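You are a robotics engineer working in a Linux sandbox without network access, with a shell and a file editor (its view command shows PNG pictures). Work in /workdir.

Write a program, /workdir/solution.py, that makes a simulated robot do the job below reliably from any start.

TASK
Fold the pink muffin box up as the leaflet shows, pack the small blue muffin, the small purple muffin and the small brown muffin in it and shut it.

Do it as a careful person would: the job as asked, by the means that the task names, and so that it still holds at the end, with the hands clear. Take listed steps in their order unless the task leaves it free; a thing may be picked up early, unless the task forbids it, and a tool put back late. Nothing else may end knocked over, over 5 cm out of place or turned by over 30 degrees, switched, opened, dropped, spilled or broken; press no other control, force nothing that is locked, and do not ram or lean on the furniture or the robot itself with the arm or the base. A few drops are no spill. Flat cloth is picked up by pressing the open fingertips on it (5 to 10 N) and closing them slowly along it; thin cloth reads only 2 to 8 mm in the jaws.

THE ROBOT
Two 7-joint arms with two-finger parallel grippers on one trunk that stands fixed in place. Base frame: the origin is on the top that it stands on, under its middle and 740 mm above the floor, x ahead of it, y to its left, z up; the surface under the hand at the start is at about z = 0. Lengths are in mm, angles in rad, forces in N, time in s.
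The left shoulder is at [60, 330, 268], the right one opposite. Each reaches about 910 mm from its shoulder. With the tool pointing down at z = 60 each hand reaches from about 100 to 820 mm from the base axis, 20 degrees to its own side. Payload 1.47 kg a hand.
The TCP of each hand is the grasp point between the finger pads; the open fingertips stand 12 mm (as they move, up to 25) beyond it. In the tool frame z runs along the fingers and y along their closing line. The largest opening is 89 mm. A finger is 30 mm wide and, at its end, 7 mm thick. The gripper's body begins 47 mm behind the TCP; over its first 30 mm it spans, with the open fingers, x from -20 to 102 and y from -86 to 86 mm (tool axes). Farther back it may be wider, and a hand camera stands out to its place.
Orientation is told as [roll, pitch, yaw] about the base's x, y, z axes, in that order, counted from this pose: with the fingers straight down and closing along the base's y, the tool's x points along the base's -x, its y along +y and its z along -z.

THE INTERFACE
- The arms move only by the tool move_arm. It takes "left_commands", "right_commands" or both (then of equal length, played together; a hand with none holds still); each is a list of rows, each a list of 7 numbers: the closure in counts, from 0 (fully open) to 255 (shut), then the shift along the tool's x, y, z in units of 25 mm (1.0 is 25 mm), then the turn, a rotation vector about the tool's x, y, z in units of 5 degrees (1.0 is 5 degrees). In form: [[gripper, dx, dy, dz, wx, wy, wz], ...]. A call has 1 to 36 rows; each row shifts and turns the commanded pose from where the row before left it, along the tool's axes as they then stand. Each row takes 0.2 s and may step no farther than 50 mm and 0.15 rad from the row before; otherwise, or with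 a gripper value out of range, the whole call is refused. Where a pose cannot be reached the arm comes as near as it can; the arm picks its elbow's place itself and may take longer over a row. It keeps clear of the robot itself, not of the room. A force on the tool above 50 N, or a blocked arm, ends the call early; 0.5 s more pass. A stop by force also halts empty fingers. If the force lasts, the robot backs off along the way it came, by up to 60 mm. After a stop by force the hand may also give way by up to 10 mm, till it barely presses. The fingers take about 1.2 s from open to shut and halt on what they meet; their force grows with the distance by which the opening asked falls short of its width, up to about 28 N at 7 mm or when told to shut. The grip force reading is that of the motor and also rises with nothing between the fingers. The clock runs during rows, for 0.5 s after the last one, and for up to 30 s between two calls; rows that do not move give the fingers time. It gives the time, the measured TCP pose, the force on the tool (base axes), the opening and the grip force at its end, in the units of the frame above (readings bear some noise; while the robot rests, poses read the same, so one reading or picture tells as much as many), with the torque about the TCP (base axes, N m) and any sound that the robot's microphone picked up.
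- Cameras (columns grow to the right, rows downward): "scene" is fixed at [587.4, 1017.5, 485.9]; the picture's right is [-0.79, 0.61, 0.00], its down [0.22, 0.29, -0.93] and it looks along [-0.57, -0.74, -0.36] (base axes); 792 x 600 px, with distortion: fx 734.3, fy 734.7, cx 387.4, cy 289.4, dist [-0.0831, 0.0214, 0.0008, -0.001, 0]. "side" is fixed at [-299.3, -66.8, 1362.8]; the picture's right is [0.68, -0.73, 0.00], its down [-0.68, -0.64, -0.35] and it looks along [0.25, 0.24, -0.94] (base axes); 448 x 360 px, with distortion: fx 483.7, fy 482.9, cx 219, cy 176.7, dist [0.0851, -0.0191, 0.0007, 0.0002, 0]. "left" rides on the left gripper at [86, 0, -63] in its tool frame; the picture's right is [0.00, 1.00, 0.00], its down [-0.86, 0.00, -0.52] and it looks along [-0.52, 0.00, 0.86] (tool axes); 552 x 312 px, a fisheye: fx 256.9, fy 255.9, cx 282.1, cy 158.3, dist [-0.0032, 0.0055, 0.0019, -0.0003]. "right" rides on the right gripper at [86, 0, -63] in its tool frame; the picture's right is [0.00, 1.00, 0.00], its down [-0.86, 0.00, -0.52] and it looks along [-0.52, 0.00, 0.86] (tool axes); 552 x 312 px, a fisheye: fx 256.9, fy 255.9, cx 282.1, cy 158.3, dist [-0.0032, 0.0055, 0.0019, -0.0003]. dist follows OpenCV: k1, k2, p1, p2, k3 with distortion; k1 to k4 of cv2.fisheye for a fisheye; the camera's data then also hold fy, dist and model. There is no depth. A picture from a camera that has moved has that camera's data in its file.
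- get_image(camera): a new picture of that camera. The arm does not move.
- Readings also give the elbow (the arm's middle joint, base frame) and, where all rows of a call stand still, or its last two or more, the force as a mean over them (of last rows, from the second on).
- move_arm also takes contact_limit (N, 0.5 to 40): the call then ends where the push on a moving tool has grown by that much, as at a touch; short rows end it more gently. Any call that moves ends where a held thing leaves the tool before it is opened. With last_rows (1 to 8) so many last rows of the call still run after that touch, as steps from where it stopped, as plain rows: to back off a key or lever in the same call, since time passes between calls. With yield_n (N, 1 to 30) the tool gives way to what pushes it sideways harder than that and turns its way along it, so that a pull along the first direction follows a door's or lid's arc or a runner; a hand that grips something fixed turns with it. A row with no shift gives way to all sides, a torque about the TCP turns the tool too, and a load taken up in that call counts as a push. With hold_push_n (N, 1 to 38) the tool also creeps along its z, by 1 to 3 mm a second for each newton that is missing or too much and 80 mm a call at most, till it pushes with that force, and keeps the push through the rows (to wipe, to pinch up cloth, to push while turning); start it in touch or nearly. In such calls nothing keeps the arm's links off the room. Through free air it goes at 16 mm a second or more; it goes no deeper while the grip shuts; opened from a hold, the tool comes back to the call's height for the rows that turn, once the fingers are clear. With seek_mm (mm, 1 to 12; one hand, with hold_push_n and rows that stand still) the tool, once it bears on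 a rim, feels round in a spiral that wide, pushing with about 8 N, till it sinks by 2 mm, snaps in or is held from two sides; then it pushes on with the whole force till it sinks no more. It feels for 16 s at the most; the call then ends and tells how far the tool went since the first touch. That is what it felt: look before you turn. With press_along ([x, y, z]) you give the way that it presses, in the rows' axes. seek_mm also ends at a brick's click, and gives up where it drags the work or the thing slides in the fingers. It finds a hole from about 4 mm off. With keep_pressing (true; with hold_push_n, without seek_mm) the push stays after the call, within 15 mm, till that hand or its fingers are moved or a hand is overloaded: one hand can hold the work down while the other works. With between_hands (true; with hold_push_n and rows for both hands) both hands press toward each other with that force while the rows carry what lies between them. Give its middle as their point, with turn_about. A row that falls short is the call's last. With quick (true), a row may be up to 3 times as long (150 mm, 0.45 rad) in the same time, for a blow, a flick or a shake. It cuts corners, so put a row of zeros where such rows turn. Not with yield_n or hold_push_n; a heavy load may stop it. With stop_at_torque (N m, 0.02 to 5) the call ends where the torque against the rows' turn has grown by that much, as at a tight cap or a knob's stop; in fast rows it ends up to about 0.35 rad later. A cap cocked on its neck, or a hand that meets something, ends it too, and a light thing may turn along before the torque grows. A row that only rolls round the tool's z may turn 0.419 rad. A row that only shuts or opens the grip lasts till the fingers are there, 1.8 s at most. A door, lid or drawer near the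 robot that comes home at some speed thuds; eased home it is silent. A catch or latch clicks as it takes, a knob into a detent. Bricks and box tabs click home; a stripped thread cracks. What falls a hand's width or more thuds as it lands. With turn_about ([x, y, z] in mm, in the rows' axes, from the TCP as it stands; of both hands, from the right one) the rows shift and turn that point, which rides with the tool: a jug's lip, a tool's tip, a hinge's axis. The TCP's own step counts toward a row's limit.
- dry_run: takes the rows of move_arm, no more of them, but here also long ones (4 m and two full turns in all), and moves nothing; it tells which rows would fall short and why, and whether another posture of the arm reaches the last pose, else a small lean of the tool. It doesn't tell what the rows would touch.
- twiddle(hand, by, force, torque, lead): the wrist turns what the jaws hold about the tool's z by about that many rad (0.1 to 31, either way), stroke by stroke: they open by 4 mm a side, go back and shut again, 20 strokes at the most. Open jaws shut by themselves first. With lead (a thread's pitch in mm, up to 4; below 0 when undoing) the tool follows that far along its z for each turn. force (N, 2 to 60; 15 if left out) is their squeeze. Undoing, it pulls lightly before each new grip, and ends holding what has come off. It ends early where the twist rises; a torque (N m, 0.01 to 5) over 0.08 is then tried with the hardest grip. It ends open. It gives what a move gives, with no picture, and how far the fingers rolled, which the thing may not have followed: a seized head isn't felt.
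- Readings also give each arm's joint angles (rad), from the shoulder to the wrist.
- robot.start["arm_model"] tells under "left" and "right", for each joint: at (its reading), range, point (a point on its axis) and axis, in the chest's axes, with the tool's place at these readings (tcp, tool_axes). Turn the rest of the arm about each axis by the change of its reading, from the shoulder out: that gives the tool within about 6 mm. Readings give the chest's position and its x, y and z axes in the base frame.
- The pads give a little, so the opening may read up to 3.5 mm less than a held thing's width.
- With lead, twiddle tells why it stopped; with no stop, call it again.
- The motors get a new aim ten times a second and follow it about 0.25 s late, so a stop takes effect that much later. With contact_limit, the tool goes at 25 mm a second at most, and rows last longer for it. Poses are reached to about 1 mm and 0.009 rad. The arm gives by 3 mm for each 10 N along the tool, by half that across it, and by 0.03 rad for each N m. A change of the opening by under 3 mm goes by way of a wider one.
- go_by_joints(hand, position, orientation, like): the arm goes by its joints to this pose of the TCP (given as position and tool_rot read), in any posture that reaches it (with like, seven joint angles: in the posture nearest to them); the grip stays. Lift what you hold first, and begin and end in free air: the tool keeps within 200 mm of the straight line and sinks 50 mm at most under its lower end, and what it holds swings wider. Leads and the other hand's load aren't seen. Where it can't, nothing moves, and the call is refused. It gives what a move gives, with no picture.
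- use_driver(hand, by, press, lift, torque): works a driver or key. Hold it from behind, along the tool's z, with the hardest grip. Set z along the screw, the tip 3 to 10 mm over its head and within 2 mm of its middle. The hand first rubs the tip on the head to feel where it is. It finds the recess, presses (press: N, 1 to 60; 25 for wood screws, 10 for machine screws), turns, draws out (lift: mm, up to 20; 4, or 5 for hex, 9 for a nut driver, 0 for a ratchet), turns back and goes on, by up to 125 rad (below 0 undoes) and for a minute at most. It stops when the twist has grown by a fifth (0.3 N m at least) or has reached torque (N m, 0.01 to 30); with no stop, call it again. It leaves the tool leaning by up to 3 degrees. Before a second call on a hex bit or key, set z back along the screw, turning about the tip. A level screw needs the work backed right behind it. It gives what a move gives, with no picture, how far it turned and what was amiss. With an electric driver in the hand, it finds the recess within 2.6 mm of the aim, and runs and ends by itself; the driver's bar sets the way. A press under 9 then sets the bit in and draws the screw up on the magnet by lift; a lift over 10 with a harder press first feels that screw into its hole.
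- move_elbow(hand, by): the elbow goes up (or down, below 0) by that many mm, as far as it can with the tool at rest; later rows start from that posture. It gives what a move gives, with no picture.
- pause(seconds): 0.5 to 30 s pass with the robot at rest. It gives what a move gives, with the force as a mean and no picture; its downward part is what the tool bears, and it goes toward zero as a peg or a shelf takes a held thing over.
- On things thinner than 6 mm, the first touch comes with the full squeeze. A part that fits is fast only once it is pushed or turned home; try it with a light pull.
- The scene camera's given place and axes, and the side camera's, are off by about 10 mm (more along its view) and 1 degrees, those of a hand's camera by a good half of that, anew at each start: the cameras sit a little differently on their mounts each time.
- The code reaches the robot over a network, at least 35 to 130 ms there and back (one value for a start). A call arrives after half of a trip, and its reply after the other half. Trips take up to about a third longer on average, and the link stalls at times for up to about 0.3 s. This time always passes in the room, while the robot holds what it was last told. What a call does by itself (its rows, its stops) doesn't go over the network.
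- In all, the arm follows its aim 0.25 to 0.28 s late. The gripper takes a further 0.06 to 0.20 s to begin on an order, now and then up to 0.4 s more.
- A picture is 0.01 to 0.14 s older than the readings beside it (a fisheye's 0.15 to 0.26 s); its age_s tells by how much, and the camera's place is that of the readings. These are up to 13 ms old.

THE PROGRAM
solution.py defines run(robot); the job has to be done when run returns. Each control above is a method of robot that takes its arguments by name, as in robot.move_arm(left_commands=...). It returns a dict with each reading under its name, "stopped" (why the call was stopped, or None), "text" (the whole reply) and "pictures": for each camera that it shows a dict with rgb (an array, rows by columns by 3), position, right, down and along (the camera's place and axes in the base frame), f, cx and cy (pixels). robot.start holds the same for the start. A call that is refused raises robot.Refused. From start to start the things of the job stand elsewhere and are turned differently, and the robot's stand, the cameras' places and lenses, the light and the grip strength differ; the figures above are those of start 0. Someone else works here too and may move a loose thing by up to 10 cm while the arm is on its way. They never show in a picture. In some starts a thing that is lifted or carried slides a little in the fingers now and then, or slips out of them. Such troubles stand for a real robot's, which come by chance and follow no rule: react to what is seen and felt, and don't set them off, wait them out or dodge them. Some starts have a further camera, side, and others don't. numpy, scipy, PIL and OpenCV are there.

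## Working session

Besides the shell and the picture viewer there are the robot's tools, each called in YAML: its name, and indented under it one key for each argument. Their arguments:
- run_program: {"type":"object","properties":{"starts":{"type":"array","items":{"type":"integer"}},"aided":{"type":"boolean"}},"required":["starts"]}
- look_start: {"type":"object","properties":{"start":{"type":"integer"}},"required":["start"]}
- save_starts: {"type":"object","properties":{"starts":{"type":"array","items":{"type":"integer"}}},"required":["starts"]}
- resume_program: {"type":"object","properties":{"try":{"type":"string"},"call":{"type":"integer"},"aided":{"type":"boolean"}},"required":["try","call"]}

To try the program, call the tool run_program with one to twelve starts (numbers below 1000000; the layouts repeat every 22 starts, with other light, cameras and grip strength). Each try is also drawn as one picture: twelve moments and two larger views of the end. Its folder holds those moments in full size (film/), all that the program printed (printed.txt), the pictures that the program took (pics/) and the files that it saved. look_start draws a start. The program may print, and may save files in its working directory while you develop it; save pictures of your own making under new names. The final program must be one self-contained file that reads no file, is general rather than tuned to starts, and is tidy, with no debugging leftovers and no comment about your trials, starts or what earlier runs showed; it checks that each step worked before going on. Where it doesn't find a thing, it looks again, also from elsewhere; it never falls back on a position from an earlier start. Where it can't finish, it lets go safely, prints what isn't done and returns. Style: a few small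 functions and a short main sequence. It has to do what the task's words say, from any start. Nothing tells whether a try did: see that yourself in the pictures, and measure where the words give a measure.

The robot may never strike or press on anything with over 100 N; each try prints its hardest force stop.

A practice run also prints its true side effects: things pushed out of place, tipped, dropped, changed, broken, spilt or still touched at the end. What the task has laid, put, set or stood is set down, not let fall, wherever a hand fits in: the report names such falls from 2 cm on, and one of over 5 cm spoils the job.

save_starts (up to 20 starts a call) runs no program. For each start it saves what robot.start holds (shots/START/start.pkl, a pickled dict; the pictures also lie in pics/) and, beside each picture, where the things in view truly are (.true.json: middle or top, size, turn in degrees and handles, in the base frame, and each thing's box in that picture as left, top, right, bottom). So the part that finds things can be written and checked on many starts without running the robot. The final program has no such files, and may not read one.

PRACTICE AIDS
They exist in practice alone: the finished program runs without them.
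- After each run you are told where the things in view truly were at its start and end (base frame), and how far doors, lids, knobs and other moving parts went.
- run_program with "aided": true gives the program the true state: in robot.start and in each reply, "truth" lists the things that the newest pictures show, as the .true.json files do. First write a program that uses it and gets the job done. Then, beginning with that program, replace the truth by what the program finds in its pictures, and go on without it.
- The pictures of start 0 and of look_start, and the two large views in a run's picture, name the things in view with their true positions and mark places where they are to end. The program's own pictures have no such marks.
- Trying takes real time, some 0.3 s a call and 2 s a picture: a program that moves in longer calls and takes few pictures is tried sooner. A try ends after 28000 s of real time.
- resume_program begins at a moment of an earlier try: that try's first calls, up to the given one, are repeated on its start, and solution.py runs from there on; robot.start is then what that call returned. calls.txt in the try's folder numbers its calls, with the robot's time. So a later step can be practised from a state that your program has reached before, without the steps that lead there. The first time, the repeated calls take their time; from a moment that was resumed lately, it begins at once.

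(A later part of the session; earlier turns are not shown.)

```bash
cd /workdir && ls && wc -l sol/*.py && cat sol/a_motion.py
```

```text
__pycache__
dev
pics
runs
shots
sol
solution.py
start0
v
  257 sol/a_motion.py
  235 sol/b_vision.py
  440 sol/c_fold.py
  252 sol/d_main.py
 1184 total
"""Folds the pink muffin box, packs the three muffins in it and shuts it.

Lengths are in mm, angles in degrees, forces in N.
A hand's pose is an array: x, y, z of the TCP, yaw, lean toward x, lean toward y, opening.
The box's frame lies in the middle of its floor; v runs to the front wall and u across.
"""
import re
from contextlib import suppress

import cv2
import numpy as np
from scipy.ndimage import map_coordinates
from scipy.optimize import least_squares
from scipy.spatial.transform import Rotation

UP = np.array([0.0, 0.0, 1.0])
TOOL_DOWN = np.diag([-1.0, 1.0, -1.0])
WIDEST = 88.9
MUFFIN_GRIP = 46
SHOULDERS = {"left": np.array([60, 330, 268]), "right": np.array([60, -330, 268])}


class Trouble(Exception):
    """A step did not work."""


# ---------------------------------------------------------------- geometry

def unit(angle):
    return np.array([np.cos(np.radians(angle)), np.sin(np.radians(angle))])


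def normal(vector):
    return vector / np.linalg.norm(vector)


def turned(*vector):
    return Rotation.from_rotvec(vector, degrees=True).as_matrix()


def tool_axes(pose):
    return turned(-pose[5], pose[4], 0) @ turned(0, 0, pose[3]) @ TOOL_DOWN


def tip_reach(opening):
    """How far the fingertips stand beyond the TCP."""
    return np.sqrt(55 ** 2 - (opening / 2 - 9) ** 2) - 29.7


def fingertips(pose):
    return pose[:3] + tool_axes(pose)[:, 2] * tip_reach(pose[6])


def shifted(pose, by, opening=None):
    return np.r_[pose[:3] + by, pose[3:6], pose[6] if opening is None else opening]


def read_pose(reply, name, yaw_near):
    axes = Rotation.from_euler("xyz", reply[name + "_tool_rot"]).as_matrix()
    slant = np.hypot(*axes[:2, 2])
    lean = axes[:2, 2] * np.degrees(np.arctan2(slant, axes[2, 2])) / max(slant, 1e-9)
    spin = turned(lean[1], -lean[0], 0) @ axes
    yaw = np.degrees(np.arctan2(spin[1, 0], spin[0, 0]))
    yaw += 360 * round((yaw_near - yaw) / 360)
    return np.r_[reply[name + "_position"], yaw, lean, np.clip(reply[name + "_grip_width"], 0, WIDEST)]


class Frame:
    """A place on the table. The yaws of hands count from hand_yaw."""

    def __init__(self, x, y, yaw=0.0, hand_yaw=None):
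        self.origin, self.yaw, self.axes = np.array([x, y, 0.0]), yaw, turned(0, 0, yaw)
        self.hand_yaw = yaw if hand_yaw is None else hand_yaw

    def way(self, u, v, z=0):
        return self.axes @ np.array([u, v, z], float)

    def point(self, u, v, z=0):
        return self.origin + self.way(u, v, z)

    def local(self, point):
        return self.axes.T @ (point - self.origin)

    def part(self, u, v, turn=0):
        return Frame(*self.point(u, v)[:2], self.yaw + turn, self.hand_yaw)

    def pose(self, u, v, z, yaw, lean=(0, 0), opening=0, edge=0):
        """The pose with the fingertips at (u, v, z); edge picks a point along their closing line, toward +u."""
        pose = np.r_[0, 0, 0, self.hand_yaw + yaw, self.way(*lean)[:2], opening]
        axes = tool_axes(pose)
        across = edge * np.sign(axes[:, 1] @ self.axes[:, 0])
        pose[:3] = self.point(u, v, z) - axes @ [0, across, tip_reach(opening)]
        return pose


BASE = Frame(0, 0)


# ------------------------------------------------------------------ motion

def trace(start, goals, step, turn):
    path = []
    for goal in goals:
        change = goal - start
        count = np.ceil(max(np.linalg.norm(change[:3]) / step, np.linalg.norm(change[3:6]) / turn, 1))
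        path += [start + change * (i + 1) / count for i in range(int(count))]
        start = goal
    return path


def rows_along(start, path):
    rows = []
    for pose in path:
        back = tool_axes(start).T
        spin = Rotation.from_matrix(back @ tool_axes(pose)).as_rotvec(degrees=True)
        closure = np.clip(255 * (1 - pose[6] / WIDEST), 0, 255)
        rows.append(np.r_[closure, back @ (pose[:3] - start[:3]) / 25, spin / 5].tolist())
        start = pose
    return rows


class Hand:
    """One arm. aim is the pose that it is told to hold, pose the one that it reads."""

    def __init__(self, robot, name):
        self.robot, self.name, self.mount, self.clicks = robot, name, np.zeros(6), 0
        x, y, _ = robot.start[name + "_position"] - SHOULDERS[name]
        roll = 180 + np.degrees(robot.start[name + "_joint angles"][6])
        self.read(robot.start, np.degrees(np.arctan2(y, x)) + (roll if name == "left" else -roll))
        self.aim, self.unsure = self.pose, True

    def read(self, reply, yaw_near):
        self.reply = reply
        self.clicks += str(reply.get("heard")).count("click")
        self.pose = read_pose(reply, self.name, yaw_near)
        self.force = np.array(reply.get(self.name + "_mean force", reply[self.name + "_wrist_force"]))

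    def give(self, force):
        """How far the TCP yields to a force; each joint is a spring (N mm per rad)."""
        tcp, shoulder, elbow = self.pose[:3], SHOULDERS[self.name], np.array(self.reply[self.name + "_elbow"])
        level = normal(np.cross(UP, tcp - shoulder))
        wrist = tcp + np.cross(level, 76 * tool_axes(self.pose)[:, 2]) - 247 * tool_axes(self.pose)[:, 2]
        joints = ((shoulder, UP, 1.5e6), (shoulder, level, 1.5e6), (shoulder, elbow - shoulder, 1e6),
                  (elbow, level, 1e6), (wrist, wrist - elbow, 1e6), (wrist, level, 0.8e6))
        levers = np.array([np.cross(normal(axis), tcp - point) / np.sqrt(spring) for point, axis, spring in joints])
        return levers.T @ levers @ force + 0.04 * force

    def play(self, path, options):
        """Run one call and keep track of the aim. Returns the number of rows that ran."""
        reply = self.robot.move_arm(**{self.name + "_commands": rows_along(self.aim, path)}, **options)
        row = re.search(r"row (\d+)", reply["stopped"] or "")
        count = min(int(row.group(1)), len(path)) if row else len(path)
        self.aim = path[count - 1].copy()
        self.read(reply, self.aim[3])
        if reply["stopped"] or "hold_push_n" in options:
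            self.aim[:3] = self.pose[:3] - self.give(self.force)
            if reply["stopped"]:
                self.aim[3:6] = self.pose[3:6]
            self.unsure = True
        elif np.linalg.norm(self.force) < 2:
            self.aim[:6] += (self.pose - self.aim)[:6] * (0.9 if self.unsure else 0.5)
            self.unsure = False
        return count

    def move(self, *goals, step=45, turn=8, rest=0, **options):
        """Go through the poses. Returns whether a contact_limit ended the move."""
        path = trace(self.aim, goals, step, turn) + [goals[-1]] * rest
        while path:
            path = path[self.play(path[:36], options):]
            stopped = self.reply["stopped"] or ""
            if "as much as was asked" in stopped:
                return True
            if stopped and "left the tool" not in stopped:
                raise Trouble(f"the {self.name} hand was {stopped}")
            if "out of reach" in self.reply["text"] and np.linalg.norm((self.pose - self.aim)[:3]) > 8:
                raise Trouble(f"the {self.name} hand cannot reach its place")
            if stopped:
                path = trace(self.aim, path or goals[-1:], step, turn)
        return False

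    def fly(self, *goals):
        """Go fast through free air."""
        self.straighten(beyond=60)
        self.move(*goals, step=75, turn=15, rest=1, quick=True)

    def swing_to(self, goal):
        """Go round the arm's own base, at a distance from it."""
        base = SHOULDERS[self.name][:2]
        ends = [pose[:2] - base for pose in (self.aim, goal)]
        radii, bearings = np.linalg.norm(ends, axis=1), [np.degrees(np.arctan2(y, x)) for x, y in ends]
        count = int(abs(bearings[1] - bearings[0]) / 12) + 1
        path = np.linspace(self.aim, goal, count + 1)
        for pose, radius, bearing in zip(path, np.linspace(*radii, count + 1), np.linspace(*bearings, count + 1)):
            pose[:2] = base + radius * unit(bearing)
        self.move(*path[1:], step=48, turn=8)

    def straighten(self, beyond=14):
        """The elbow wanders sideways with time; bring it back over the line from shoulder to hand."""
        joints = np.degrees(self.reply[self.name + "_joint angles"])
        if (abs(joints[2]) < beyond and joints[5] > 0) or fingertips(self.pose)[2] < 100:
            return
        x, y, _ = self.pose[:3] - SHOULDERS[self.name]
        bearing, sign = np.degrees(np.arctan2(y, x)), 1 if self.name == "left" else -1
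        like = np.radians([-sign * bearing, -10, 0, 130, 0, 60, sign * (self.pose[3] - bearing) - 180])
        try:
            self.read(self.robot.go_by_joints(hand=self.name, position=self.pose[:3].tolist(), like=like.tolist(),
                                              orientation=list(self.reply[self.name + "_tool_rot"])), self.pose[3])
        except self.robot.Refused:
            return
        self.aim, self.unsure = np.r_[self.pose[:6], self.aim[6]], True

    def look(self):
        self.straighten()
        return View(self.robot.get_image(camera=self.name)["pictures"][self.name], self.mount)

    def feel(self, *goals, limit=3, step=2.5):
        return self.move(*goals, step=step, contact_limit=limit)

    def press(self, way, force):
        """From a touch, lean on the work with this force. Returns whether it bears it."""
        self.move(shifted(self.aim, self.give(force * way + self.force) + 0.5 * way), step=3, rest=1)
        return -self.force @ way > 0.3 * force

    def push(self, way, force, *goals, step=40, rest=3, **options):
        along = tool_axes(self.aim).T @ normal(way)
        self.move(*(goals or [self.aim]), step=step, rest=rest, hold_push_n=force,
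                  press_along=along.tolist(), **options)

    def rise(self, height=100):
        """Lift the fingertips straight up to this height."""
        gain = max(height - fingertips(self.pose)[2], 10)
        self.move(shifted(self.aim, 10 * UP), shifted(self.aim, gain * UP), step=25)

    def touch_down(self, frame, u, v, yaw, lean=(0, 0), opening=0, z=3):
        """Come down on a face that lies at this height."""
        low = z + 14 * np.sin(np.radians(np.hypot(*lean)))
        self.move(*[frame.pose(u, v, height, yaw, lean, opening) for height in (100, low + 4)])
        if not self.feel(frame.pose(u, v, low - 6, yaw, lean, opening), step=1.2):
            raise Trouble(f"the {self.name} hand found nothing to rest on")

    def hold_down(self, frame, u, v, yaw, force, brace=(0, 0), **place):
        """Press the work on the table until this hand moves again, braced against a push to come."""
        self.touch_down(frame, u, v, yaw, **place)
        self.press(-UP, force)
        self.push(-UP, force, shifted(self.aim, frame.way(*brace)), step=2, keep_pressing=True)
        if self.force[2] < 0.5 * force:
            raise Trouble(f"the {self.name} hand does not bear on the box")

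    def holds_muffin(self):
        return self.aim[6] == MUFFIN_GRIP and MUFFIN_GRIP + 1.5 < self.pose[6] < 62

    def let_go(self):
        """Set down what the fingers carry, open them and rise."""
        if self.holds_muffin():
            self.feel(shifted(self.aim, (8 - fingertips(self.pose)[2]) * UP), step=5)
        self.move(shifted(self.aim, 0, opening=min(self.pose[6] + 14, 80) if self.pose[6] > 1.5 else 0), rest=2)
        self.rise(130)
```

```bash
cd /workdir && cat sol/c_fold.py
```

```text
# ----------------------------------------------------------------- folding
# A crease is a Frame on the fold line whose u points out along the flat panel.

def lift_panel(hand, crease, length, yaw, twin):
    """Push on a flat panel's edge with the fingers' narrow side, so that friction carries it up.

    The first pass only gives the edge some height; the second has a safe hold and stays on it.
    Of twin creases the outer one takes the fold only while the panel is pushed toward it.
    Returns the crease where it was felt.
    """
    def at(u, z, lean=0):
        return crease.pose(u + 15, 0, z, yaw, (lean, 0))

    def reach():
        return crease.local(fingertips(hand.pose))[0] - 15

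    def arc(angle):
        out, up = unit(angle)
        return crease.way(out, 0, up) * (length - 1)

    def seat(z, force):
        for _ in range(4):
            if not hand.feel(at(length - 17, z), limit=3.5, step=1.2):
                return False
            if hand.press(crease.way(-1, 0), force) or z > 1:
                return True
            hand.move(at(reach() + 1.5, z), rest=1)
        return False

    def swing(first, last, force, slope):
        felt = crease.part(reach() - length * unit(first)[0], 0)
        angles = np.linspace(first, last, int((last - first) / 3) + 1)[1:]
        hand.push(-arc(slope), force, *[shifted(hand.aim, arc(a) - arc(first)) for a in angles], rest=1)
        return felt if np.linalg.norm(hand.force) > 2 else None

    hand.move(at(length + 9, 95), at(length + 9, 10), at(length + 9, 4))
    for _ in range(5):
        hand.move(at(length + 8, 1), rest=1)
        hand.move(at(length + 7, 0.5), rest=1)
        lifted = seat(0.5, 11) and swing(1, 42, 11, 12)
        hand.move(at(length + 10, fingertips(hand.pose)[2] + 3), at(length + 10, 8), at(length + 8, 3.5), step=14, rest=1)
        felt = lifted and seat(3.5, 7) and swing(17, 50, 7, 0)
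        if felt:
            onward = ([shifted(hand.aim, 0.94 * arc(angle) - arc(32)) for angle in range(32, 73, 4)] if twin
                      else [shifted(at(0.25 * length, 0.7 * length, 10), felt.origin - crease.origin)])
            hand.move(*onward, step=5)
            return felt
        hand.move(at(length + 10, fingertips(hand.pose)[2] + 3), at(length + 10, 4), step=14)
    raise Trouble("a panel did not come up with the finger")


def fold_panel(hand, crease, length, yaw, turn, top, now, twin=False):
    """Raise a panel, unless it stands up now, and bend it to the angle top, for it springs back by half."""
    def at(angle, stage=None):
        out, up = unit(angle)
        lean = np.interp(stage or angle, (60, 150), (10, 22))
        radius = length - np.interp(stage or angle, (100, 140), (13, 9))
        above = 1.5 + 12 * max(0, -unit(angle + lean)[1])
        return crease.pose(radius * out + above * up, 0, 1.5 + radius * up - above * out, turn, (lean, 0), edge=-6)

    if now < 22:
        crease = lift_panel(hand, crease, length, yaw, twin)
    hand.move(crease.pose(length + 20, 0, 0.75 * length, yaw, (5, 0)), step=15)
    hand.fly(crease.pose(length + 16, 0, 0.5 * length, turn, (5, 0)))
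    hand.move(crease.pose(length + 6, 0, 8, turn, (10, 0), edge=-6),
              *[at(a) for a in np.linspace(25, top, 18)], step=10, rest=2)
    if np.linalg.norm(hand.force) < 1.5:
        raise Trouble("a panel is not under the finger")
    for _ in range(7):
        short = (at(top) - hand.pose)[:3]
        if short[2] > -1.5:
            break
        room = (42 - np.linalg.norm(hand.force)) / 4
        back = [shifted(hand.aim, -6 * normal(short))] if room < 1 else []
        hand.move(*back, shifted(hand.aim, normal(short) * min(np.linalg.norm(short), 4, room)), step=4, rest=1)
    back = [at(a, stage=180) for a in np.linspace(top, top / 2, 8)[1:]]
    hand.move(*back, shifted(at(top / 2, stage=80), crease.way(18, 0, 8)), step=12)
    hand.move(crease.pose(length - 5, 0, 110, turn))
    return crease


def fold_beside(left, right, box, side, u, v, length, top, now):
    """Fold a panel at the box's far (1) or near (-1) side: the left hand holds, the right one folds."""
    yaw, lean = 90 * (1 - side), (-22 * side, 0)
    left.fly(box.pose(-15 * side, v + 27, 130, yaw, lean))
    left.hold_down(box, -7 * side, v + 27, yaw, 29, brace=(4 * side, 0), lean=lean)
    right.fly(box.pose(side * (u + length - 15), v - 75, 110, -90 + 45 * side),
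              box.pose(side * (u + length + 24), v - 25, 100, -yaw))
    fold_panel(right, box.part(side * u, v - 25, yaw), length, -yaw, -90, top, now)
    left.rise()
    left.fly(shifted(left.aim, box.way(0, 130, 60)))
    right.rise(150)
    right.straighten()


def fold_side(left, right, box, name):
    fold_beside(left, right, box, SIDES[name], 76.5, 20, 51, 164, box.angles[name + " side"])


def fold_wing(left, right, box, name):
    fold_beside(left, right, box, SIDES[name], 72, -188, 43.5, 174, box.angles[name + " wing"])


def fold_ear(hand, box, side, end, yaw, lean=0):
    """Sweep an ear round with one finger, then pinch it against its side wall."""
    def at(angle, room=0):
        along, across = unit(angle)
        offset = 1.5 + room + 6.5 * abs(along) + 15 * abs(across)
        pad = 83 - 35 * across + offset * along
        opening = max(np.interp(angle, (20, 70, 100, 170), (70, 100, 100, 78)) - pad, 0)
        tilt = np.interp(angle, (-40, 70), (lean, 0))
        v = 78 + 35 * along + offset * across
        return box.pose(side * (pad + opening / 2), end * v, 12, yaw, (tilt, 0), opening)

    hand.move(shifted(at(-55, 7), 85 * UP), at(-55, 7))
    hand.move(*[at(a) for a in np.linspace(-50, 170, 23)], step=10, rest=4)
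    if hand.pose[6] < 7:
        raise Trouble("an ear is not between the fingers")
    free = box.pose(side * 50, end * 42, 12, yaw, opening=76)
    hand.move(free, step=3, rest=2)
    hand.move(shifted(free, 85 * UP))


def fold_ears(left, right, box):
    left.fly(box.pose(0, 160, 110, 90))
    left.hold_down(box, 0, 160, 90, 15)
    right.fly(box.pose(0, -110, 110, -90))
    fold_ear(right, box, -1, -1, -90, lean=12)
    fold_ear(right, box, 1, -1, -90)
    left.rise()
    right.fly(box.pose(30, -150, 110, -270))
    right.hold_down(box, 30, -150, -270, 15)
    left.fly(box.pose(100, 110, 110, 90))
    fold_ear(left, box, 1, 1, 90)
    fold_ear(left, box, -1, 1, 90)
    right.rise()


def pull_front_wall_up(hand, crease):
    """Take the inner wall, which stands up from the flat front wall, and lift the front wall by it."""
    def at(angle, opening=0, depth=26):
        lean = min(angle, 20)
        u, z = 58 * unit(angle) + depth * unit(90 + lean)
        return crease.pose(u, 0, z + 1.5, 180, (-lean, 0), opening)

    hand.move(at(0, 44, 90), at(0, 44))
    hand.move(at(0), rest=4)
    if not 0.5 < hand.pose[6] < 8:
        raise Trouble("the inner wall is not between the fingers")
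    hand.move(*map(at, range(5, 71, 5)), rest=1)
    hand.move(at(70, 40), rest=2)
    hand.move(shifted(at(70, 70), crease.way(30, 0, 35)))


def roll_inner_wall(hand, crease):
    """Stand the front wall up with one finger and curl the inner wall over the ears with the other."""
    def jaw(u, z, opening, lean):
        return crease.pose(u, 0, z, 180, (lean, 0), opening, edge=opening / 2)

    def curl(angle, lean):
        inward, down = unit(angle)
        opening = (2.5 + 35 * inward + 1.5 * down) / unit(lean)[0]
        return jaw(2.5, 59.5 - 35 * down + 1.5 * inward - opening * unit(lean)[1], opening, lean)

    hand.move(jaw(72, 100, 76, 30), jaw(72, 18, 76, 30))
    hand.move(*[jaw(3 + 44 * unit(a)[0], 44 * unit(a)[1] - 1, 72, np.interp(a, (35, 90), (30, 45)))
                for a in range(30, 91, 6)], rest=1)
    hand.move(curl(-25, 45), step=4, rest=2)
    hand.move(curl(0, 33), curl(20, 22), curl(40, 10), step=4, turn=3, rest=2)
    hand.move(curl(55, 3), curl(70, 0), curl(82, 0), step=2, turn=3, rest=2)
    hand.move(shifted(jaw(1.5, 20, 9, 0), 0, opening=0), rest=4)
    if hand.pose[6] > 14:
        raise Trouble("the inner wall did not go down")


def lock_tabs(left, right, crease):
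    """The right hand presses the wall's top flat; the left one pinches the tabs over their slots and lets them sink."""
    def astride(opening, z=16):
        return box.pose(u, 83 - max(opening, 9.4) / 2, z, 180, (20, 0), opening)

    box = crease.part(-81.5, 0, -90)
    u = -crease.local(left.pose[:3])[1]
    left.move(shifted(left.aim, 0, opening=16), rest=2)
    left.move(astride(15), step=3, turn=4)
    right.rise()
    right.fly(box.pose(-20, -70, 125, -225), box.pose(-40, -70, 125, -160), box.pose(-70, -70, 125, -90))
    right.move(box.pose(-85, 20, 110, -90, (-25, 0)))
    right.touch_down(box, u - 65, 76, -90, (-25, 0), z=56)
    right.press(-UP, 30)
    right.push(-UP, 37, keep_pressing=True)
    for opening in (7, 0, 0, 0, 0, 0):
        left.move(astride(opening), rest=3)
        left.move(astride(14), rest=3)
        if left.clicks + right.clicks > 1:
            break
    right.move(box.pose(u - 75, 76, 100, -90, (-25, 0)), box.pose(-85, 20, 110, -90, (-25, 0)),
               box.pose(0, -100, 130, -90))
    left.move(box.pose(u, 72, 16, 180, (20, 0), 30), rest=3)
    left.move(box.pose(u + 10, 60, 45, 180, (20, 0), 80), rest=1)
    left.move(box.pose(u + 30, 70, 120, 180, (20, 0), 80))


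def fold_front(left, right, box):
    left.fly(box.pose(0, 211, 110, 90))
    right.fly(box.pose(10, -65, 110, -270, (0, -18)))
    right.hold_down(box, 0, -58, -270, 29, brace=(0, 4), lean=(0, -18))
    crease = box.part(0, 81.5, 90)
    if box.angles["front wall"] < 20:
        felt = fold_panel(left, crease.part(57.5, 0), 50.5, 90, 180, 170, box.angles["inner wall"], twin=True)
        crease = felt.part(-57.5, 0)
        pull_front_wall_up(left, crease)
    else:
        left.fly(crease.pose(90, 0, 130, 180))
    roll_inner_wall(left, crease.part(0, -15))
    lock_tabs(left, right, crease)


def carry(hand, box, goal):
    """Slide the box to goal by its far wall."""
    hand.fly(box.pose(78, 0, 110, 90, opening=50))
    hand.move(box.pose(78, 0, 22, 90, opening=50))
    hand.move(box.pose(76.5, 0, 22, 90), step=3, rest=5)
    if not 0.5 < hand.pose[6] < 14:
        raise Trouble("no wall of the box is between the fingers")
    hand.move(goal.pose(76.5, 0, 22, 90), step=14, turn=2, rest=2)
    hand.move(shifted(hand.aim, 0, opening=30), rest=3)
    hand.rise()


def fold_flap(left, right, box):
    left.fly(box.pose(0, -190, 120, 270, (0, 20)))
    left.hold_down(box, 0, -200, 270, 29, brace=(0, -4), lean=(0, 20))
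    right.fly(box.pose(0, -353, 110, -270))
    fold_panel(right, box.part(0, -285.5, -90), 43.5, -270, -180, 132, box.angles["flap"])
    left.rise()


# ----------------------------------------------------------------- the lid

def behind_lid(box, angle):
    """The right hand's pose on the lid's outside: up to 90 degrees the back wall rises, then the lid bends."""
    back, up = unit(angle)
    height, radius = (1.5, np.interp(angle, (40, 80), (182, 170))) if angle < 90 else (52.5, np.interp(angle, (110, 150), (119, 112)))
    lean = np.interp(angle, (20, 80, 170), (32, 10, 20))
    above = 1.5 + 12 * max(0, -unit(angle + lean)[1])
    hinge = box.part(0, -82, -90)
    return hinge.pose(radius * back + above * up, 0, height + radius * up - above * back, -180, (lean, 0), edge=-6)


def sweep_lid(right, box, first, last):
    angles = np.linspace(first, last, int(abs(last - first) / 5) + 2)
    right.move(*[behind_lid(box, a) for a in angles], step=18, rest=1)


def get_behind_lid(right, box, angle):
    """Come down behind the lid's end and slide the fingers under it."""
    under = behind_lid(box, angle)
    right.fly(box.pose(0, -335, 170, -180))
    right.move(shifted(under, box.way(0, -65, 0)), under, step=30)


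def raise_back_wall(left, right, box):
    """Lift the lid by its flap, then get behind it and stand the back wall up."""
    def at(angle, opening=0, away=0):
        back, up = unit(angle)
        lean = 0.55 * angle
        v, z = 205 * np.array([-back, up]) + (14 + away) * unit(90 - lean)
        return box.pose(0, v - 82, z + 1.5, -180, (0, lean), opening)

    left.fly(box.pose(0, 30, 120, 270, (0, 20)))
    left.hold_down(box, 0, 25, 270, 15, lean=(0, 20))
    right.fly(at(0, 76, 80))
    right.move(at(0, 76))
    right.move(at(0), rest=6)
    if not 0.5 < right.pose[6] < 8:
        raise Trouble("the lid's flap is not between the fingers")
    right.move(*map(at, range(4, 69, 4)), *map(at, range(62, 31, -6)), rest=1)
    right.move(at(32, 60), rest=3)
    right.move(at(32, 60, 60))
    get_behind_lid(right, box, 10)
    sweep_lid(right, box, 10, 100)
    sweep_lid(right, box, 100, 40)
    right.move(box.pose(0, -290, 120, -180, (0, 0)), box.pose(0, -320, 170, -180))
    left.rise()


def on_lid(box, tilt, radius, lean, opening):
    """The right hand's forward finger bears on the lid, which stands open by tilt."""
    ahead, up = unit(tilt)
    above = 1.5 + 3.5 * abs(unit(lean - tilt)[1])
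    return box.part(0, -82, -90).pose(above * up - radius * ahead, 0, 52.5 + radius * up + above * ahead,
                                      -180, (lean, 0), opening, edge=-opening / 2 - 3.5)


def shut_lid(left, right, box):
    """The right hand brings the lid over; the left one keeps the box from sliding, then tucks the flap in."""
    def front(v, z, lean):
        return box.pose(0, v + 15 * unit(lean)[0], z - 15 * unit(lean)[1], 270, (0, lean), 56)

    def astride(tilt, radius=76):
        return on_lid(box, tilt, radius, tilt + 11, 85)

    def lower(*poses, limit=12):
        if right.feel(*poses, limit=limit, step=4):
            raise Trouble("the lid catches on the box")

    left.fly(front(100, 120, 30))
    left.move(front(94, 38, 30), front(83, 38, 30), step=20)
    get_behind_lid(right, box, 25)
    sweep_lid(right, box, 25, 120)
    lower(*[behind_lid(box, a) for a in range(125, 146, 5)])
    right.move(on_lid(box, 35, 98, 24, 30), on_lid(box, 35, 62, 30, 85), step=8, rest=2)
    lower(astride(33, 64), astride(28, 72), astride(24))
    left.move(front(125, 45, 25), front(122, 72, 0))
    left.move(front(85, 63, 0), step=4)
    left.move(front(67, 62, 12), step=4, rest=1)
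    lower(*map(astride, (21, 18, 15)), limit=20)
    left.move(front(70, 64, 20), step=2, turn=3)
    lower(*map(astride, (12, 10, 8)), limit=20)
    left.move(front(80, 68, 20), front(110, 110, 20), step=10)
    lower(astride(5), limit=20)
    right.feel(*map(astride, range(4, -3, -1)), limit=10)
    right.move(right.aim, rest=2)
    right.move(astride(8, 70), step=3, rest=1)
    right.rise(150)


# ------------------------------------------------------------- the muffins

def over_muffin(place, z, opening):
    """Near its own base the left hand leans outward, so that the arm need not fold up."""
    x, y = place[:2] - SHOULDERS["left"][:2]
    bearing = np.degrees(np.arctan2(y, x))
    lean = np.degrees(np.arcsin(np.clip((225 - np.hypot(x, y)) / 270, 0, 0.5)))
    yaw = bearing + 180 if lean > 5 else max(bearing + 180, 160)
    return BASE.pose(*place[:2], z, yaw, lean * unit(yaw - 180), opening)


def pick_muffin(left, colour, place):
    """Close in on a muffin by sight and lift it."""
    left.swing_to(over_muffin(place, 120, 82))
    for _ in range(5):
        seen = find_muffins(left.look()).get(colour)
        if seen is None:
            raise Trouble(f"the {colour} muffin is not where it was")
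        centred, place = np.linalg.norm(seen - place) < 5 and fingertips(left.pose)[2] < 80, seen
        if centred:
            break
        left.move(over_muffin(place, 66, 82), step=20, rest=1)
    left.move(over_muffin(place, 46, 82), step=20)
    if left.feel(over_muffin(place, 16, 82), limit=4, step=5) and fingertips(left.pose)[2] > 21:
        raise Trouble(f"a finger came down on something beside the {colour} muffin")
    left.move(over_muffin(place, 16, MUFFIN_GRIP), rest=4)
    left.move(shifted(left.aim, 70 * UP), step=20)


def free_spots(taken):
    """Places in the box, each with the hand's yaw; those clear of the muffins in it come first."""
    def crowding(spot):
        return -min([np.linalg.norm(spot[:2] - other) for other in taken] + [59])

    return sorted(np.array([(32, 22, 180), (-32, 22, 180), (0, -33, 90), (42, -28, 180), (-42, -28, 180), (0, 30, 90),
                            (45, 0, 180), (-45, 0, 180)]), key=crowding)


def set_muffin(left, box, spots):
    """Lower the muffin at one spot after another, until it reaches the floor."""
    def check_hold():
        if not left.holds_muffin():
            raise Trouble("no muffin is between the fingers")

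    tilt = np.hypot(*left.aim[4:6])
    for u, v, yaw in spots:
        high, rim, low = (box.pose(u, v, z, yaw, tilt * unit(yaw - 180), MUFFIN_GRIP) for z in (88, 56, 11))
        check_hold()
        left.swing_to(high)
        check_hold()
        left.move(rim, step=15)
        left.feel(low, limit=2.5, step=3)
        if fingertips(left.pose)[2] < 34:
            left.move(shifted(left.aim, 0, opening=61), rest=3)
            left.rise(110)
            return
        left.move(high, step=15)
    raise Trouble("the muffin finds no room in the box")


# --------------------------------------------------- making room on the table

def push_leaflet(hand, leaflet):
    """Push the leaflet's stand away by its foot."""
    x, y, _ = leaflet.origin
    hand.move(*[BASE.pose(*leaflet.point(-44, min(0, 140 - y), z), 0, opening=80) for z in (150, 30)],
              BASE.pose(x - 44, y, 20, 0, opening=80))
    hand.move(BASE.pose(max(x - 44, 470), y, 20, 0, opening=80), step=18)
    hand.feel(BASE.pose(502, y, 20, 0, opening=80), limit=9, step=5)
    hand.move(BASE.pose(400, y, 110, 0, opening=80))


def pull_leaflet(hand, leaflet, home):
    """Hook the fingers behind the leaflet's top edge and draw it home."""
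    def hook(frame, u, z):
        return frame.pose(u, 0, z, 0, (-30, 0), 70)

    hand.move(hook(leaflet, 156, 290), step=30)
    hand.feel(hook(leaflet, 174, 280), hook(leaflet, 174, 250), limit=10, step=5)
    hand.move(hook(home, 186, 250), step=14, turn=2)
    hand.move(hook(home, 196, 252), hook(home, 196, 300))


def drag_blank(hand, box, goal):
    """One stroke toward the goal with the open fingertips pressed on the blank."""
    way = goal.origin - box.origin
    along = box.axes.T @ normal(way)
    u, v, _ = -35 * along
    yaw = (np.degrees(np.arctan2(along[1], along[0])) + 90) % 180 - 90
    if hand.name == "left":
        v, yaw = max(v, -115 - box.origin[1]), yaw + 180 * (yaw < 30)
    else:
        yaw -= 180 * (yaw > 30)
    u = max(u, (165 - box.point(0, v)[0]) / box.axes[0, 0])
    hand.touch_down(box, u, v, yaw, opening=70)
    end = hand.pose[:2] + normal(way)[:2] * min(1.15 * np.linalg.norm(way), (112 - u) / 0.35, 230)
    for _ in range(5):
        hand.move(shifted(hand.aim, -2.2 * UP))
        if not hand.feel(np.r_[end, hand.aim[2:]], limit=14, step=5):
            break
    hand.move(shifted(hand.aim, 20 * UP), step=10)


def push_box(left, box, x, y):
    """Push the shut box by its far wall until that is at x, and on the way toward y."""
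    left.fly(box.pose(99, 0, 110, 0, opening=70))
    left.move(box.pose(99, 0, 26, 0, opening=70))
    aside = 0.35 * (box.origin[0] + 76 - x)
    left.move(BASE.pose(x + 23, box.origin[1] + np.clip(y - box.origin[1], -aside, aside), 26, 0, opening=70),
              step=14, turn=2)
    left.move(shifted(left.aim, [10, 0, 0]), shifted(left.aim, [10, 0, 90]))
```

```bash
cd /workdir && cat sol/d_main.py
```

```text
# ----------------------------------------------------------------- the job

EARS = {f"{side} {end} ear": 91 for side in SIDES for end in ("front", "back")}
FRONT = {"front wall": 89, "wall top": 89, "inner wall": 91, "far side": 90, "near side": 90}
SPRUNG = {"back wall": 50, "lid": 50}
SHUT = {"back wall": 88, "lid": 93, "flap": 86}


class Job:
    """The hands, and what they have seen and done so far."""

    def __init__(self, robot):
        self.left, self.right = Hand(robot, "left"), Hand(robot, "right")
        self.folded, self.muffins = dict.fromkeys(CREASES, 0), {}
        self.box = self.blank_home = self.work = self.leaflet_home = None

    def attempt(self, action, *arguments):
        """Whether the action ran to its end; if not, the hands get clear."""
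        try:
            action(*arguments)
            return True
        except Trouble as trouble:
            print("Again:", trouble)
            self.right.let_go()
            self.left.let_go()
            return False

    # ---- looking

    def survey_muffins(self, *first):
        """Look from above for the muffins whose places are not known."""
        for x, y, yaw in (*first, (240, 540, 180), (400, 430, 180), (150, 640, 250), (300, 620, 150)):
            if len(self.muffins) < 3:
                self.left.rise(290)
                self.left.swing_to(BASE.pose(x, y, 290, yaw))
                self.muffins = {**find_muffins(self.left.look()), **self.muffins}
        if len(self.muffins) < 3:
            raise Trouble("not all muffins are to be seen")

    def see_leaflet(self, hand, near):
        x, y, _ = near.origin
        guesses = [(foot, y + aside, near.yaw) for foot in (250, 330, 420, 505) for aside in (-130, 0, 130)]
        for place in ((420, 0.7 * y, 210) if x > 460 else (290, 0.7 * y, 300), (340, 0.7 * y, 300), (260, 0.4 * y, 300)):
            hand.fly(BASE.pose(*place, 0))
            if leaflet := find_leaflet(hand.look(), guesses):
                return leaflet
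        raise Trouble("the leaflet is not to be seen")

    def see_blank(self, hand, x, y):
        pose = (BASE.pose(max(x + 85, 235), max(y - 60, -170), 215, 180) if hand is self.left
                else BASE.pose(max(x + 45, 235), y - 60, 205, 0, (30, 0)))
        for shift in ([0, 0, 0], [0, 60, 85], [60, 0, 85]):
            hand.fly(shifted(pose, shift))
            if blank := find_blank(hand.look()):
                return blank
        raise Trouble("the blank is not to be seen")

    def park_right(self):
        right = self.right
        right.straighten()
        if right.aim[0] < 330:
            right.fly(BASE.pose(340, right.aim[1] - 50, 120, right.aim[3]))
        y = np.interp(self.work.origin[1], (-135, -10), (-435, -252))
        right.fly(BASE.pose(430, y, 105, np.clip(right.aim[3], -200, -45)))
        right.straighten()

    def look(self, *outcomes, v=-40):
        """Find the box as it was or with one of the outcomes. Only a view along it shows how the wings stand."""
        x, y, _ = self.box.point(0, v)
        over = BASE.pose(max(x + 85, 235), max(y, -170), 215, 180)
        poses = [over, self.box.pose(0, v - 10, 215, 270), shifted(over, 85 * UP)]
        guesses = [np.r_[self.box.state[:3], list({**self.folded, **outcome}.values())] for outcome in ({}, *outcomes)]
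        self.park_right()
        fits = []
        for pose in poses[1:] if v < -150 else poses:
            self.left.fly(pose)
            view = self.left.look()
            state, share = fit_box([view], guesses)
            fits.append((share, state, view))
            if share > 0.85:
                break
        share, state, view = max(fits, key=lambda fit: fit[0])
        if share < 0.55:
            raise Trouble("the box cannot be made out")
        self.box = Box(state)
        return view

    # ---- steps

    def find_things(self):
        self.right.rise(290)
        self.survey_muffins()
        self.work = Frame(335, np.clip(min(y for _, y in self.muffins.values()) - 420, -135, -10))
        for y in (self.right.aim[1], 100, -150):
            self.right.move(BASE.pose(280, y, 290, 0, (25, 0)), rest=2)
            view = self.right.look()
            self.leaflet_home = find_leaflet(view, [(x, y, 0) for x in (230, 330) for y in (-240, -80, 80, 240)])
            self.box = self.blank_home = find_blank(view)
            if self.leaflet_home and self.box:
                return
        raise Trouble("the blank or the leaflet is not to be seen")

    def hand_for(self, y):
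        """The hand whose base lies farther from this place; the other one gets out of its way."""
        if y > -50:
            self.left.swing_to(BASE.pose(70, 720, 290, 270))
            self.left.straighten()
            return self.right
        self.right.fly(BASE.pose(400, -540, 290, -45))
        self.left.swing_to(BASE.pose(320, 100, 290, 0))
        return self.left

    def move_leaflet_away(self):
        leaflet = self.leaflet_home
        hand = self.hand_for(leaflet.origin[1])
        for _ in range(3):
            if self.attempt(push_leaflet, hand, leaflet):
                leaflet = Frame(505, leaflet.origin[1])
            leaflet = self.see_leaflet(hand, leaflet)
            if min(leaflet.point(0, v)[0] for v in (-210, 210)) > 475:
                return hand
        raise Trouble("the leaflet does not make room")

    def make_room(self):
        """Push the leaflet away and draw the blank out to where both hands reach it."""
        hand = self.move_leaflet_away()
        place = self.box.origin[:2]
        for _ in range(10):
            self.box = self.see_blank(hand, *place)
            if np.linalg.norm(self.work.origin - self.box.origin) < 20:
                break
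            self.attempt(drag_blank, hand, self.box, self.work)
            place = hand.pose[:2] - (20, 0)
        else:
            raise Trouble("the blank does not slide")
        if hand is self.right:
            hand.fly(BASE.pose(400, -150, 130, -20))
            self.park_right()
            self.left.swing_to(BASE.pose(420, 100, 215, 180))

    def calibrate_camera(self):
        self.park_right()
        for _ in range(3):
            views = []
            for u, v, yaw in ((0, 130, 270), (-10, -45, 90), (85, -60, 180)):
                self.left.fly(self.box.pose(u, v, 215, yaw))
                views.append(self.left.look())
            self.box = find_blank(views[-1]) or self.box
            numbers, share = calibrate(views, self.box.state[:3])
            self.box = Box(np.r_[numbers[:3], FLAT])
            if share > 0.85:
                return
        raise Trouble("the pictures of the blank do not agree")

    def fold(self, action, result, *arguments, v=-40, slack=18, misses=()):
        """Repeat the action until the creases are seen to stand at the angles of the result."""
        for _ in range(4):
            self.attempt(action, self.left, self.right, self.box, *arguments)
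            self.look(result, *misses, v=v)
            if all(self.box.angles[crease] > angle - slack for crease, angle in result.items()):
                self.folded.update(result)
                return
        raise Trouble("these creases do not stay folded: " + ", ".join(result))

    def carry(self, x, y, v=-40):
        goal = Frame(x, y)
        for _ in range(4):
            if np.linalg.norm(goal.origin - self.box.origin) < 12 and abs(self.box.yaw) < 4:
                return
            if self.attempt(carry, self.left, self.box, goal):
                self.box = Box(np.r_[x, y, 0, self.box.state[3:]])
            self.look(v=v)
        raise Trouble("the box does not follow the hand")

    def fold_sides(self):
        for name in SIDES:
            self.fold(fold_side, {name + " side": 86, name + " front ear": -36, name + " back ear": -36}, name)
            if name == "far":
                self.carry(*self.work.origin[:2])

    def fold_ears(self):
        self.fold(fold_ears, EARS, v=-20, slack=30)

    def fold_front(self):
        halfway = [{"inner wall": 90}, {"front wall": 35, "inner wall": 90}, {"front wall": 60, "wall top": 30, "inner wall": 100}]
        self.fold(fold_front, FRONT, v=0, slack=12, misses=halfway)

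    def fold_lid_flaps(self):
        y = min(228, min(y for _, y in self.muffins.values()) - 155)
        self.carry(335, y, v=-120)
        self.fold(fold_wing, {"far wing": 90}, "far", v=-185, slack=7)
        self.carry(np.clip(200 + np.sqrt(max(235 ** 2 - (y + 120) ** 2, 0)), 335, 405), y, v=-120)
        self.fold(fold_wing, {"near wing": 90}, "near", v=-185, slack=7)
        self.fold(fold_flap, {"flap": 70}, v=-120, slack=15)

    def raise_back_wall(self):
        self.fold(raise_back_wall, {"back wall": 35}, v=40, slack=12)

    def pack_muffins(self):
        for _ in range(9):
            self.muffins.update(find_muffins(self.look(v=40)))
            self.survey_muffins((*self.box.point(0, 60)[:2], 270))
            inside = {colour: spot for colour, place in self.muffins.items()
                      if abs(spot := self.box.local(np.r_[place, 0])[:2]).max() < 70}
            if len(inside) == 3:
                return
            colour = min((colour for colour in self.muffins if colour not in inside or np.hypot(*inside[colour]) < 20),
                         key=lambda colour: np.linalg.norm(self.muffins[colour] - SHOULDERS["left"][:2]))
            inside.pop(colour, None)
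            if self.attempt(pick_muffin, self.left, colour, self.muffins.pop(colour)):
                self.attempt(set_muffin, self.left, self.box, free_spots(inside.values()))
        raise Trouble("a muffin does not stay in the fingers")

    def shut_lid(self):
        self.fold(shut_lid, SHUT, v=0, slack=9, misses=[SPRUNG])

    def put_leaflet_back(self):
        home = self.leaflet_home
        push_box(self.left, self.box, min(home.point(0, v)[0] for v in (-210, 210)) - 18, self.blank_home.origin[1])
        self.box = Box(np.r_[self.left.pose[:2] - (109, 0), self.box.state[2:]])
        self.look(SPRUNG, v=0)
        if self.box.angles["lid"] < 84:
            print("The lid has come open again.")
        hand = self.left if home.origin[1] > -50 else self.right
        if hand is self.right:
            self.left.fly(BASE.pose(330, 330, 300, 180))
        leaflet = Frame(505, home.origin[1])
        for _ in range(4):
            leaflet = self.see_leaflet(hand, leaflet)
            if np.linalg.norm(leaflet.point(96, 0) - home.point(96, 0)) < 30 and abs(leaflet.yaw - home.yaw) < 20:
                return
            if self.attempt(pull_leaflet, hand, leaflet, home):
                leaflet = home
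        raise Trouble("the leaflet does not come back to its place")


def run(robot):
    job = Job(robot)
    steps = [job.find_things, job.make_room, job.calibrate_camera, job.fold_sides, job.fold_ears, job.fold_front,
             job.fold_lid_flaps, job.raise_back_wall, job.pack_muffins, job.shut_lid, job.put_leaflet_back]
    try:
        while steps:
            steps[0]()
            steps.pop(0)
        print("The box is folded, packed and shut.")
    except (Trouble, robot.Refused) as trouble:
        print(f"Stopped: {trouble}. Not done:", ", ".join(step.__name__.replace("_", " ") for step in steps))
        for hand in (job.right, job.left):
            with suppress(Trouble, robot.Refused):
                hand.let_go()
```

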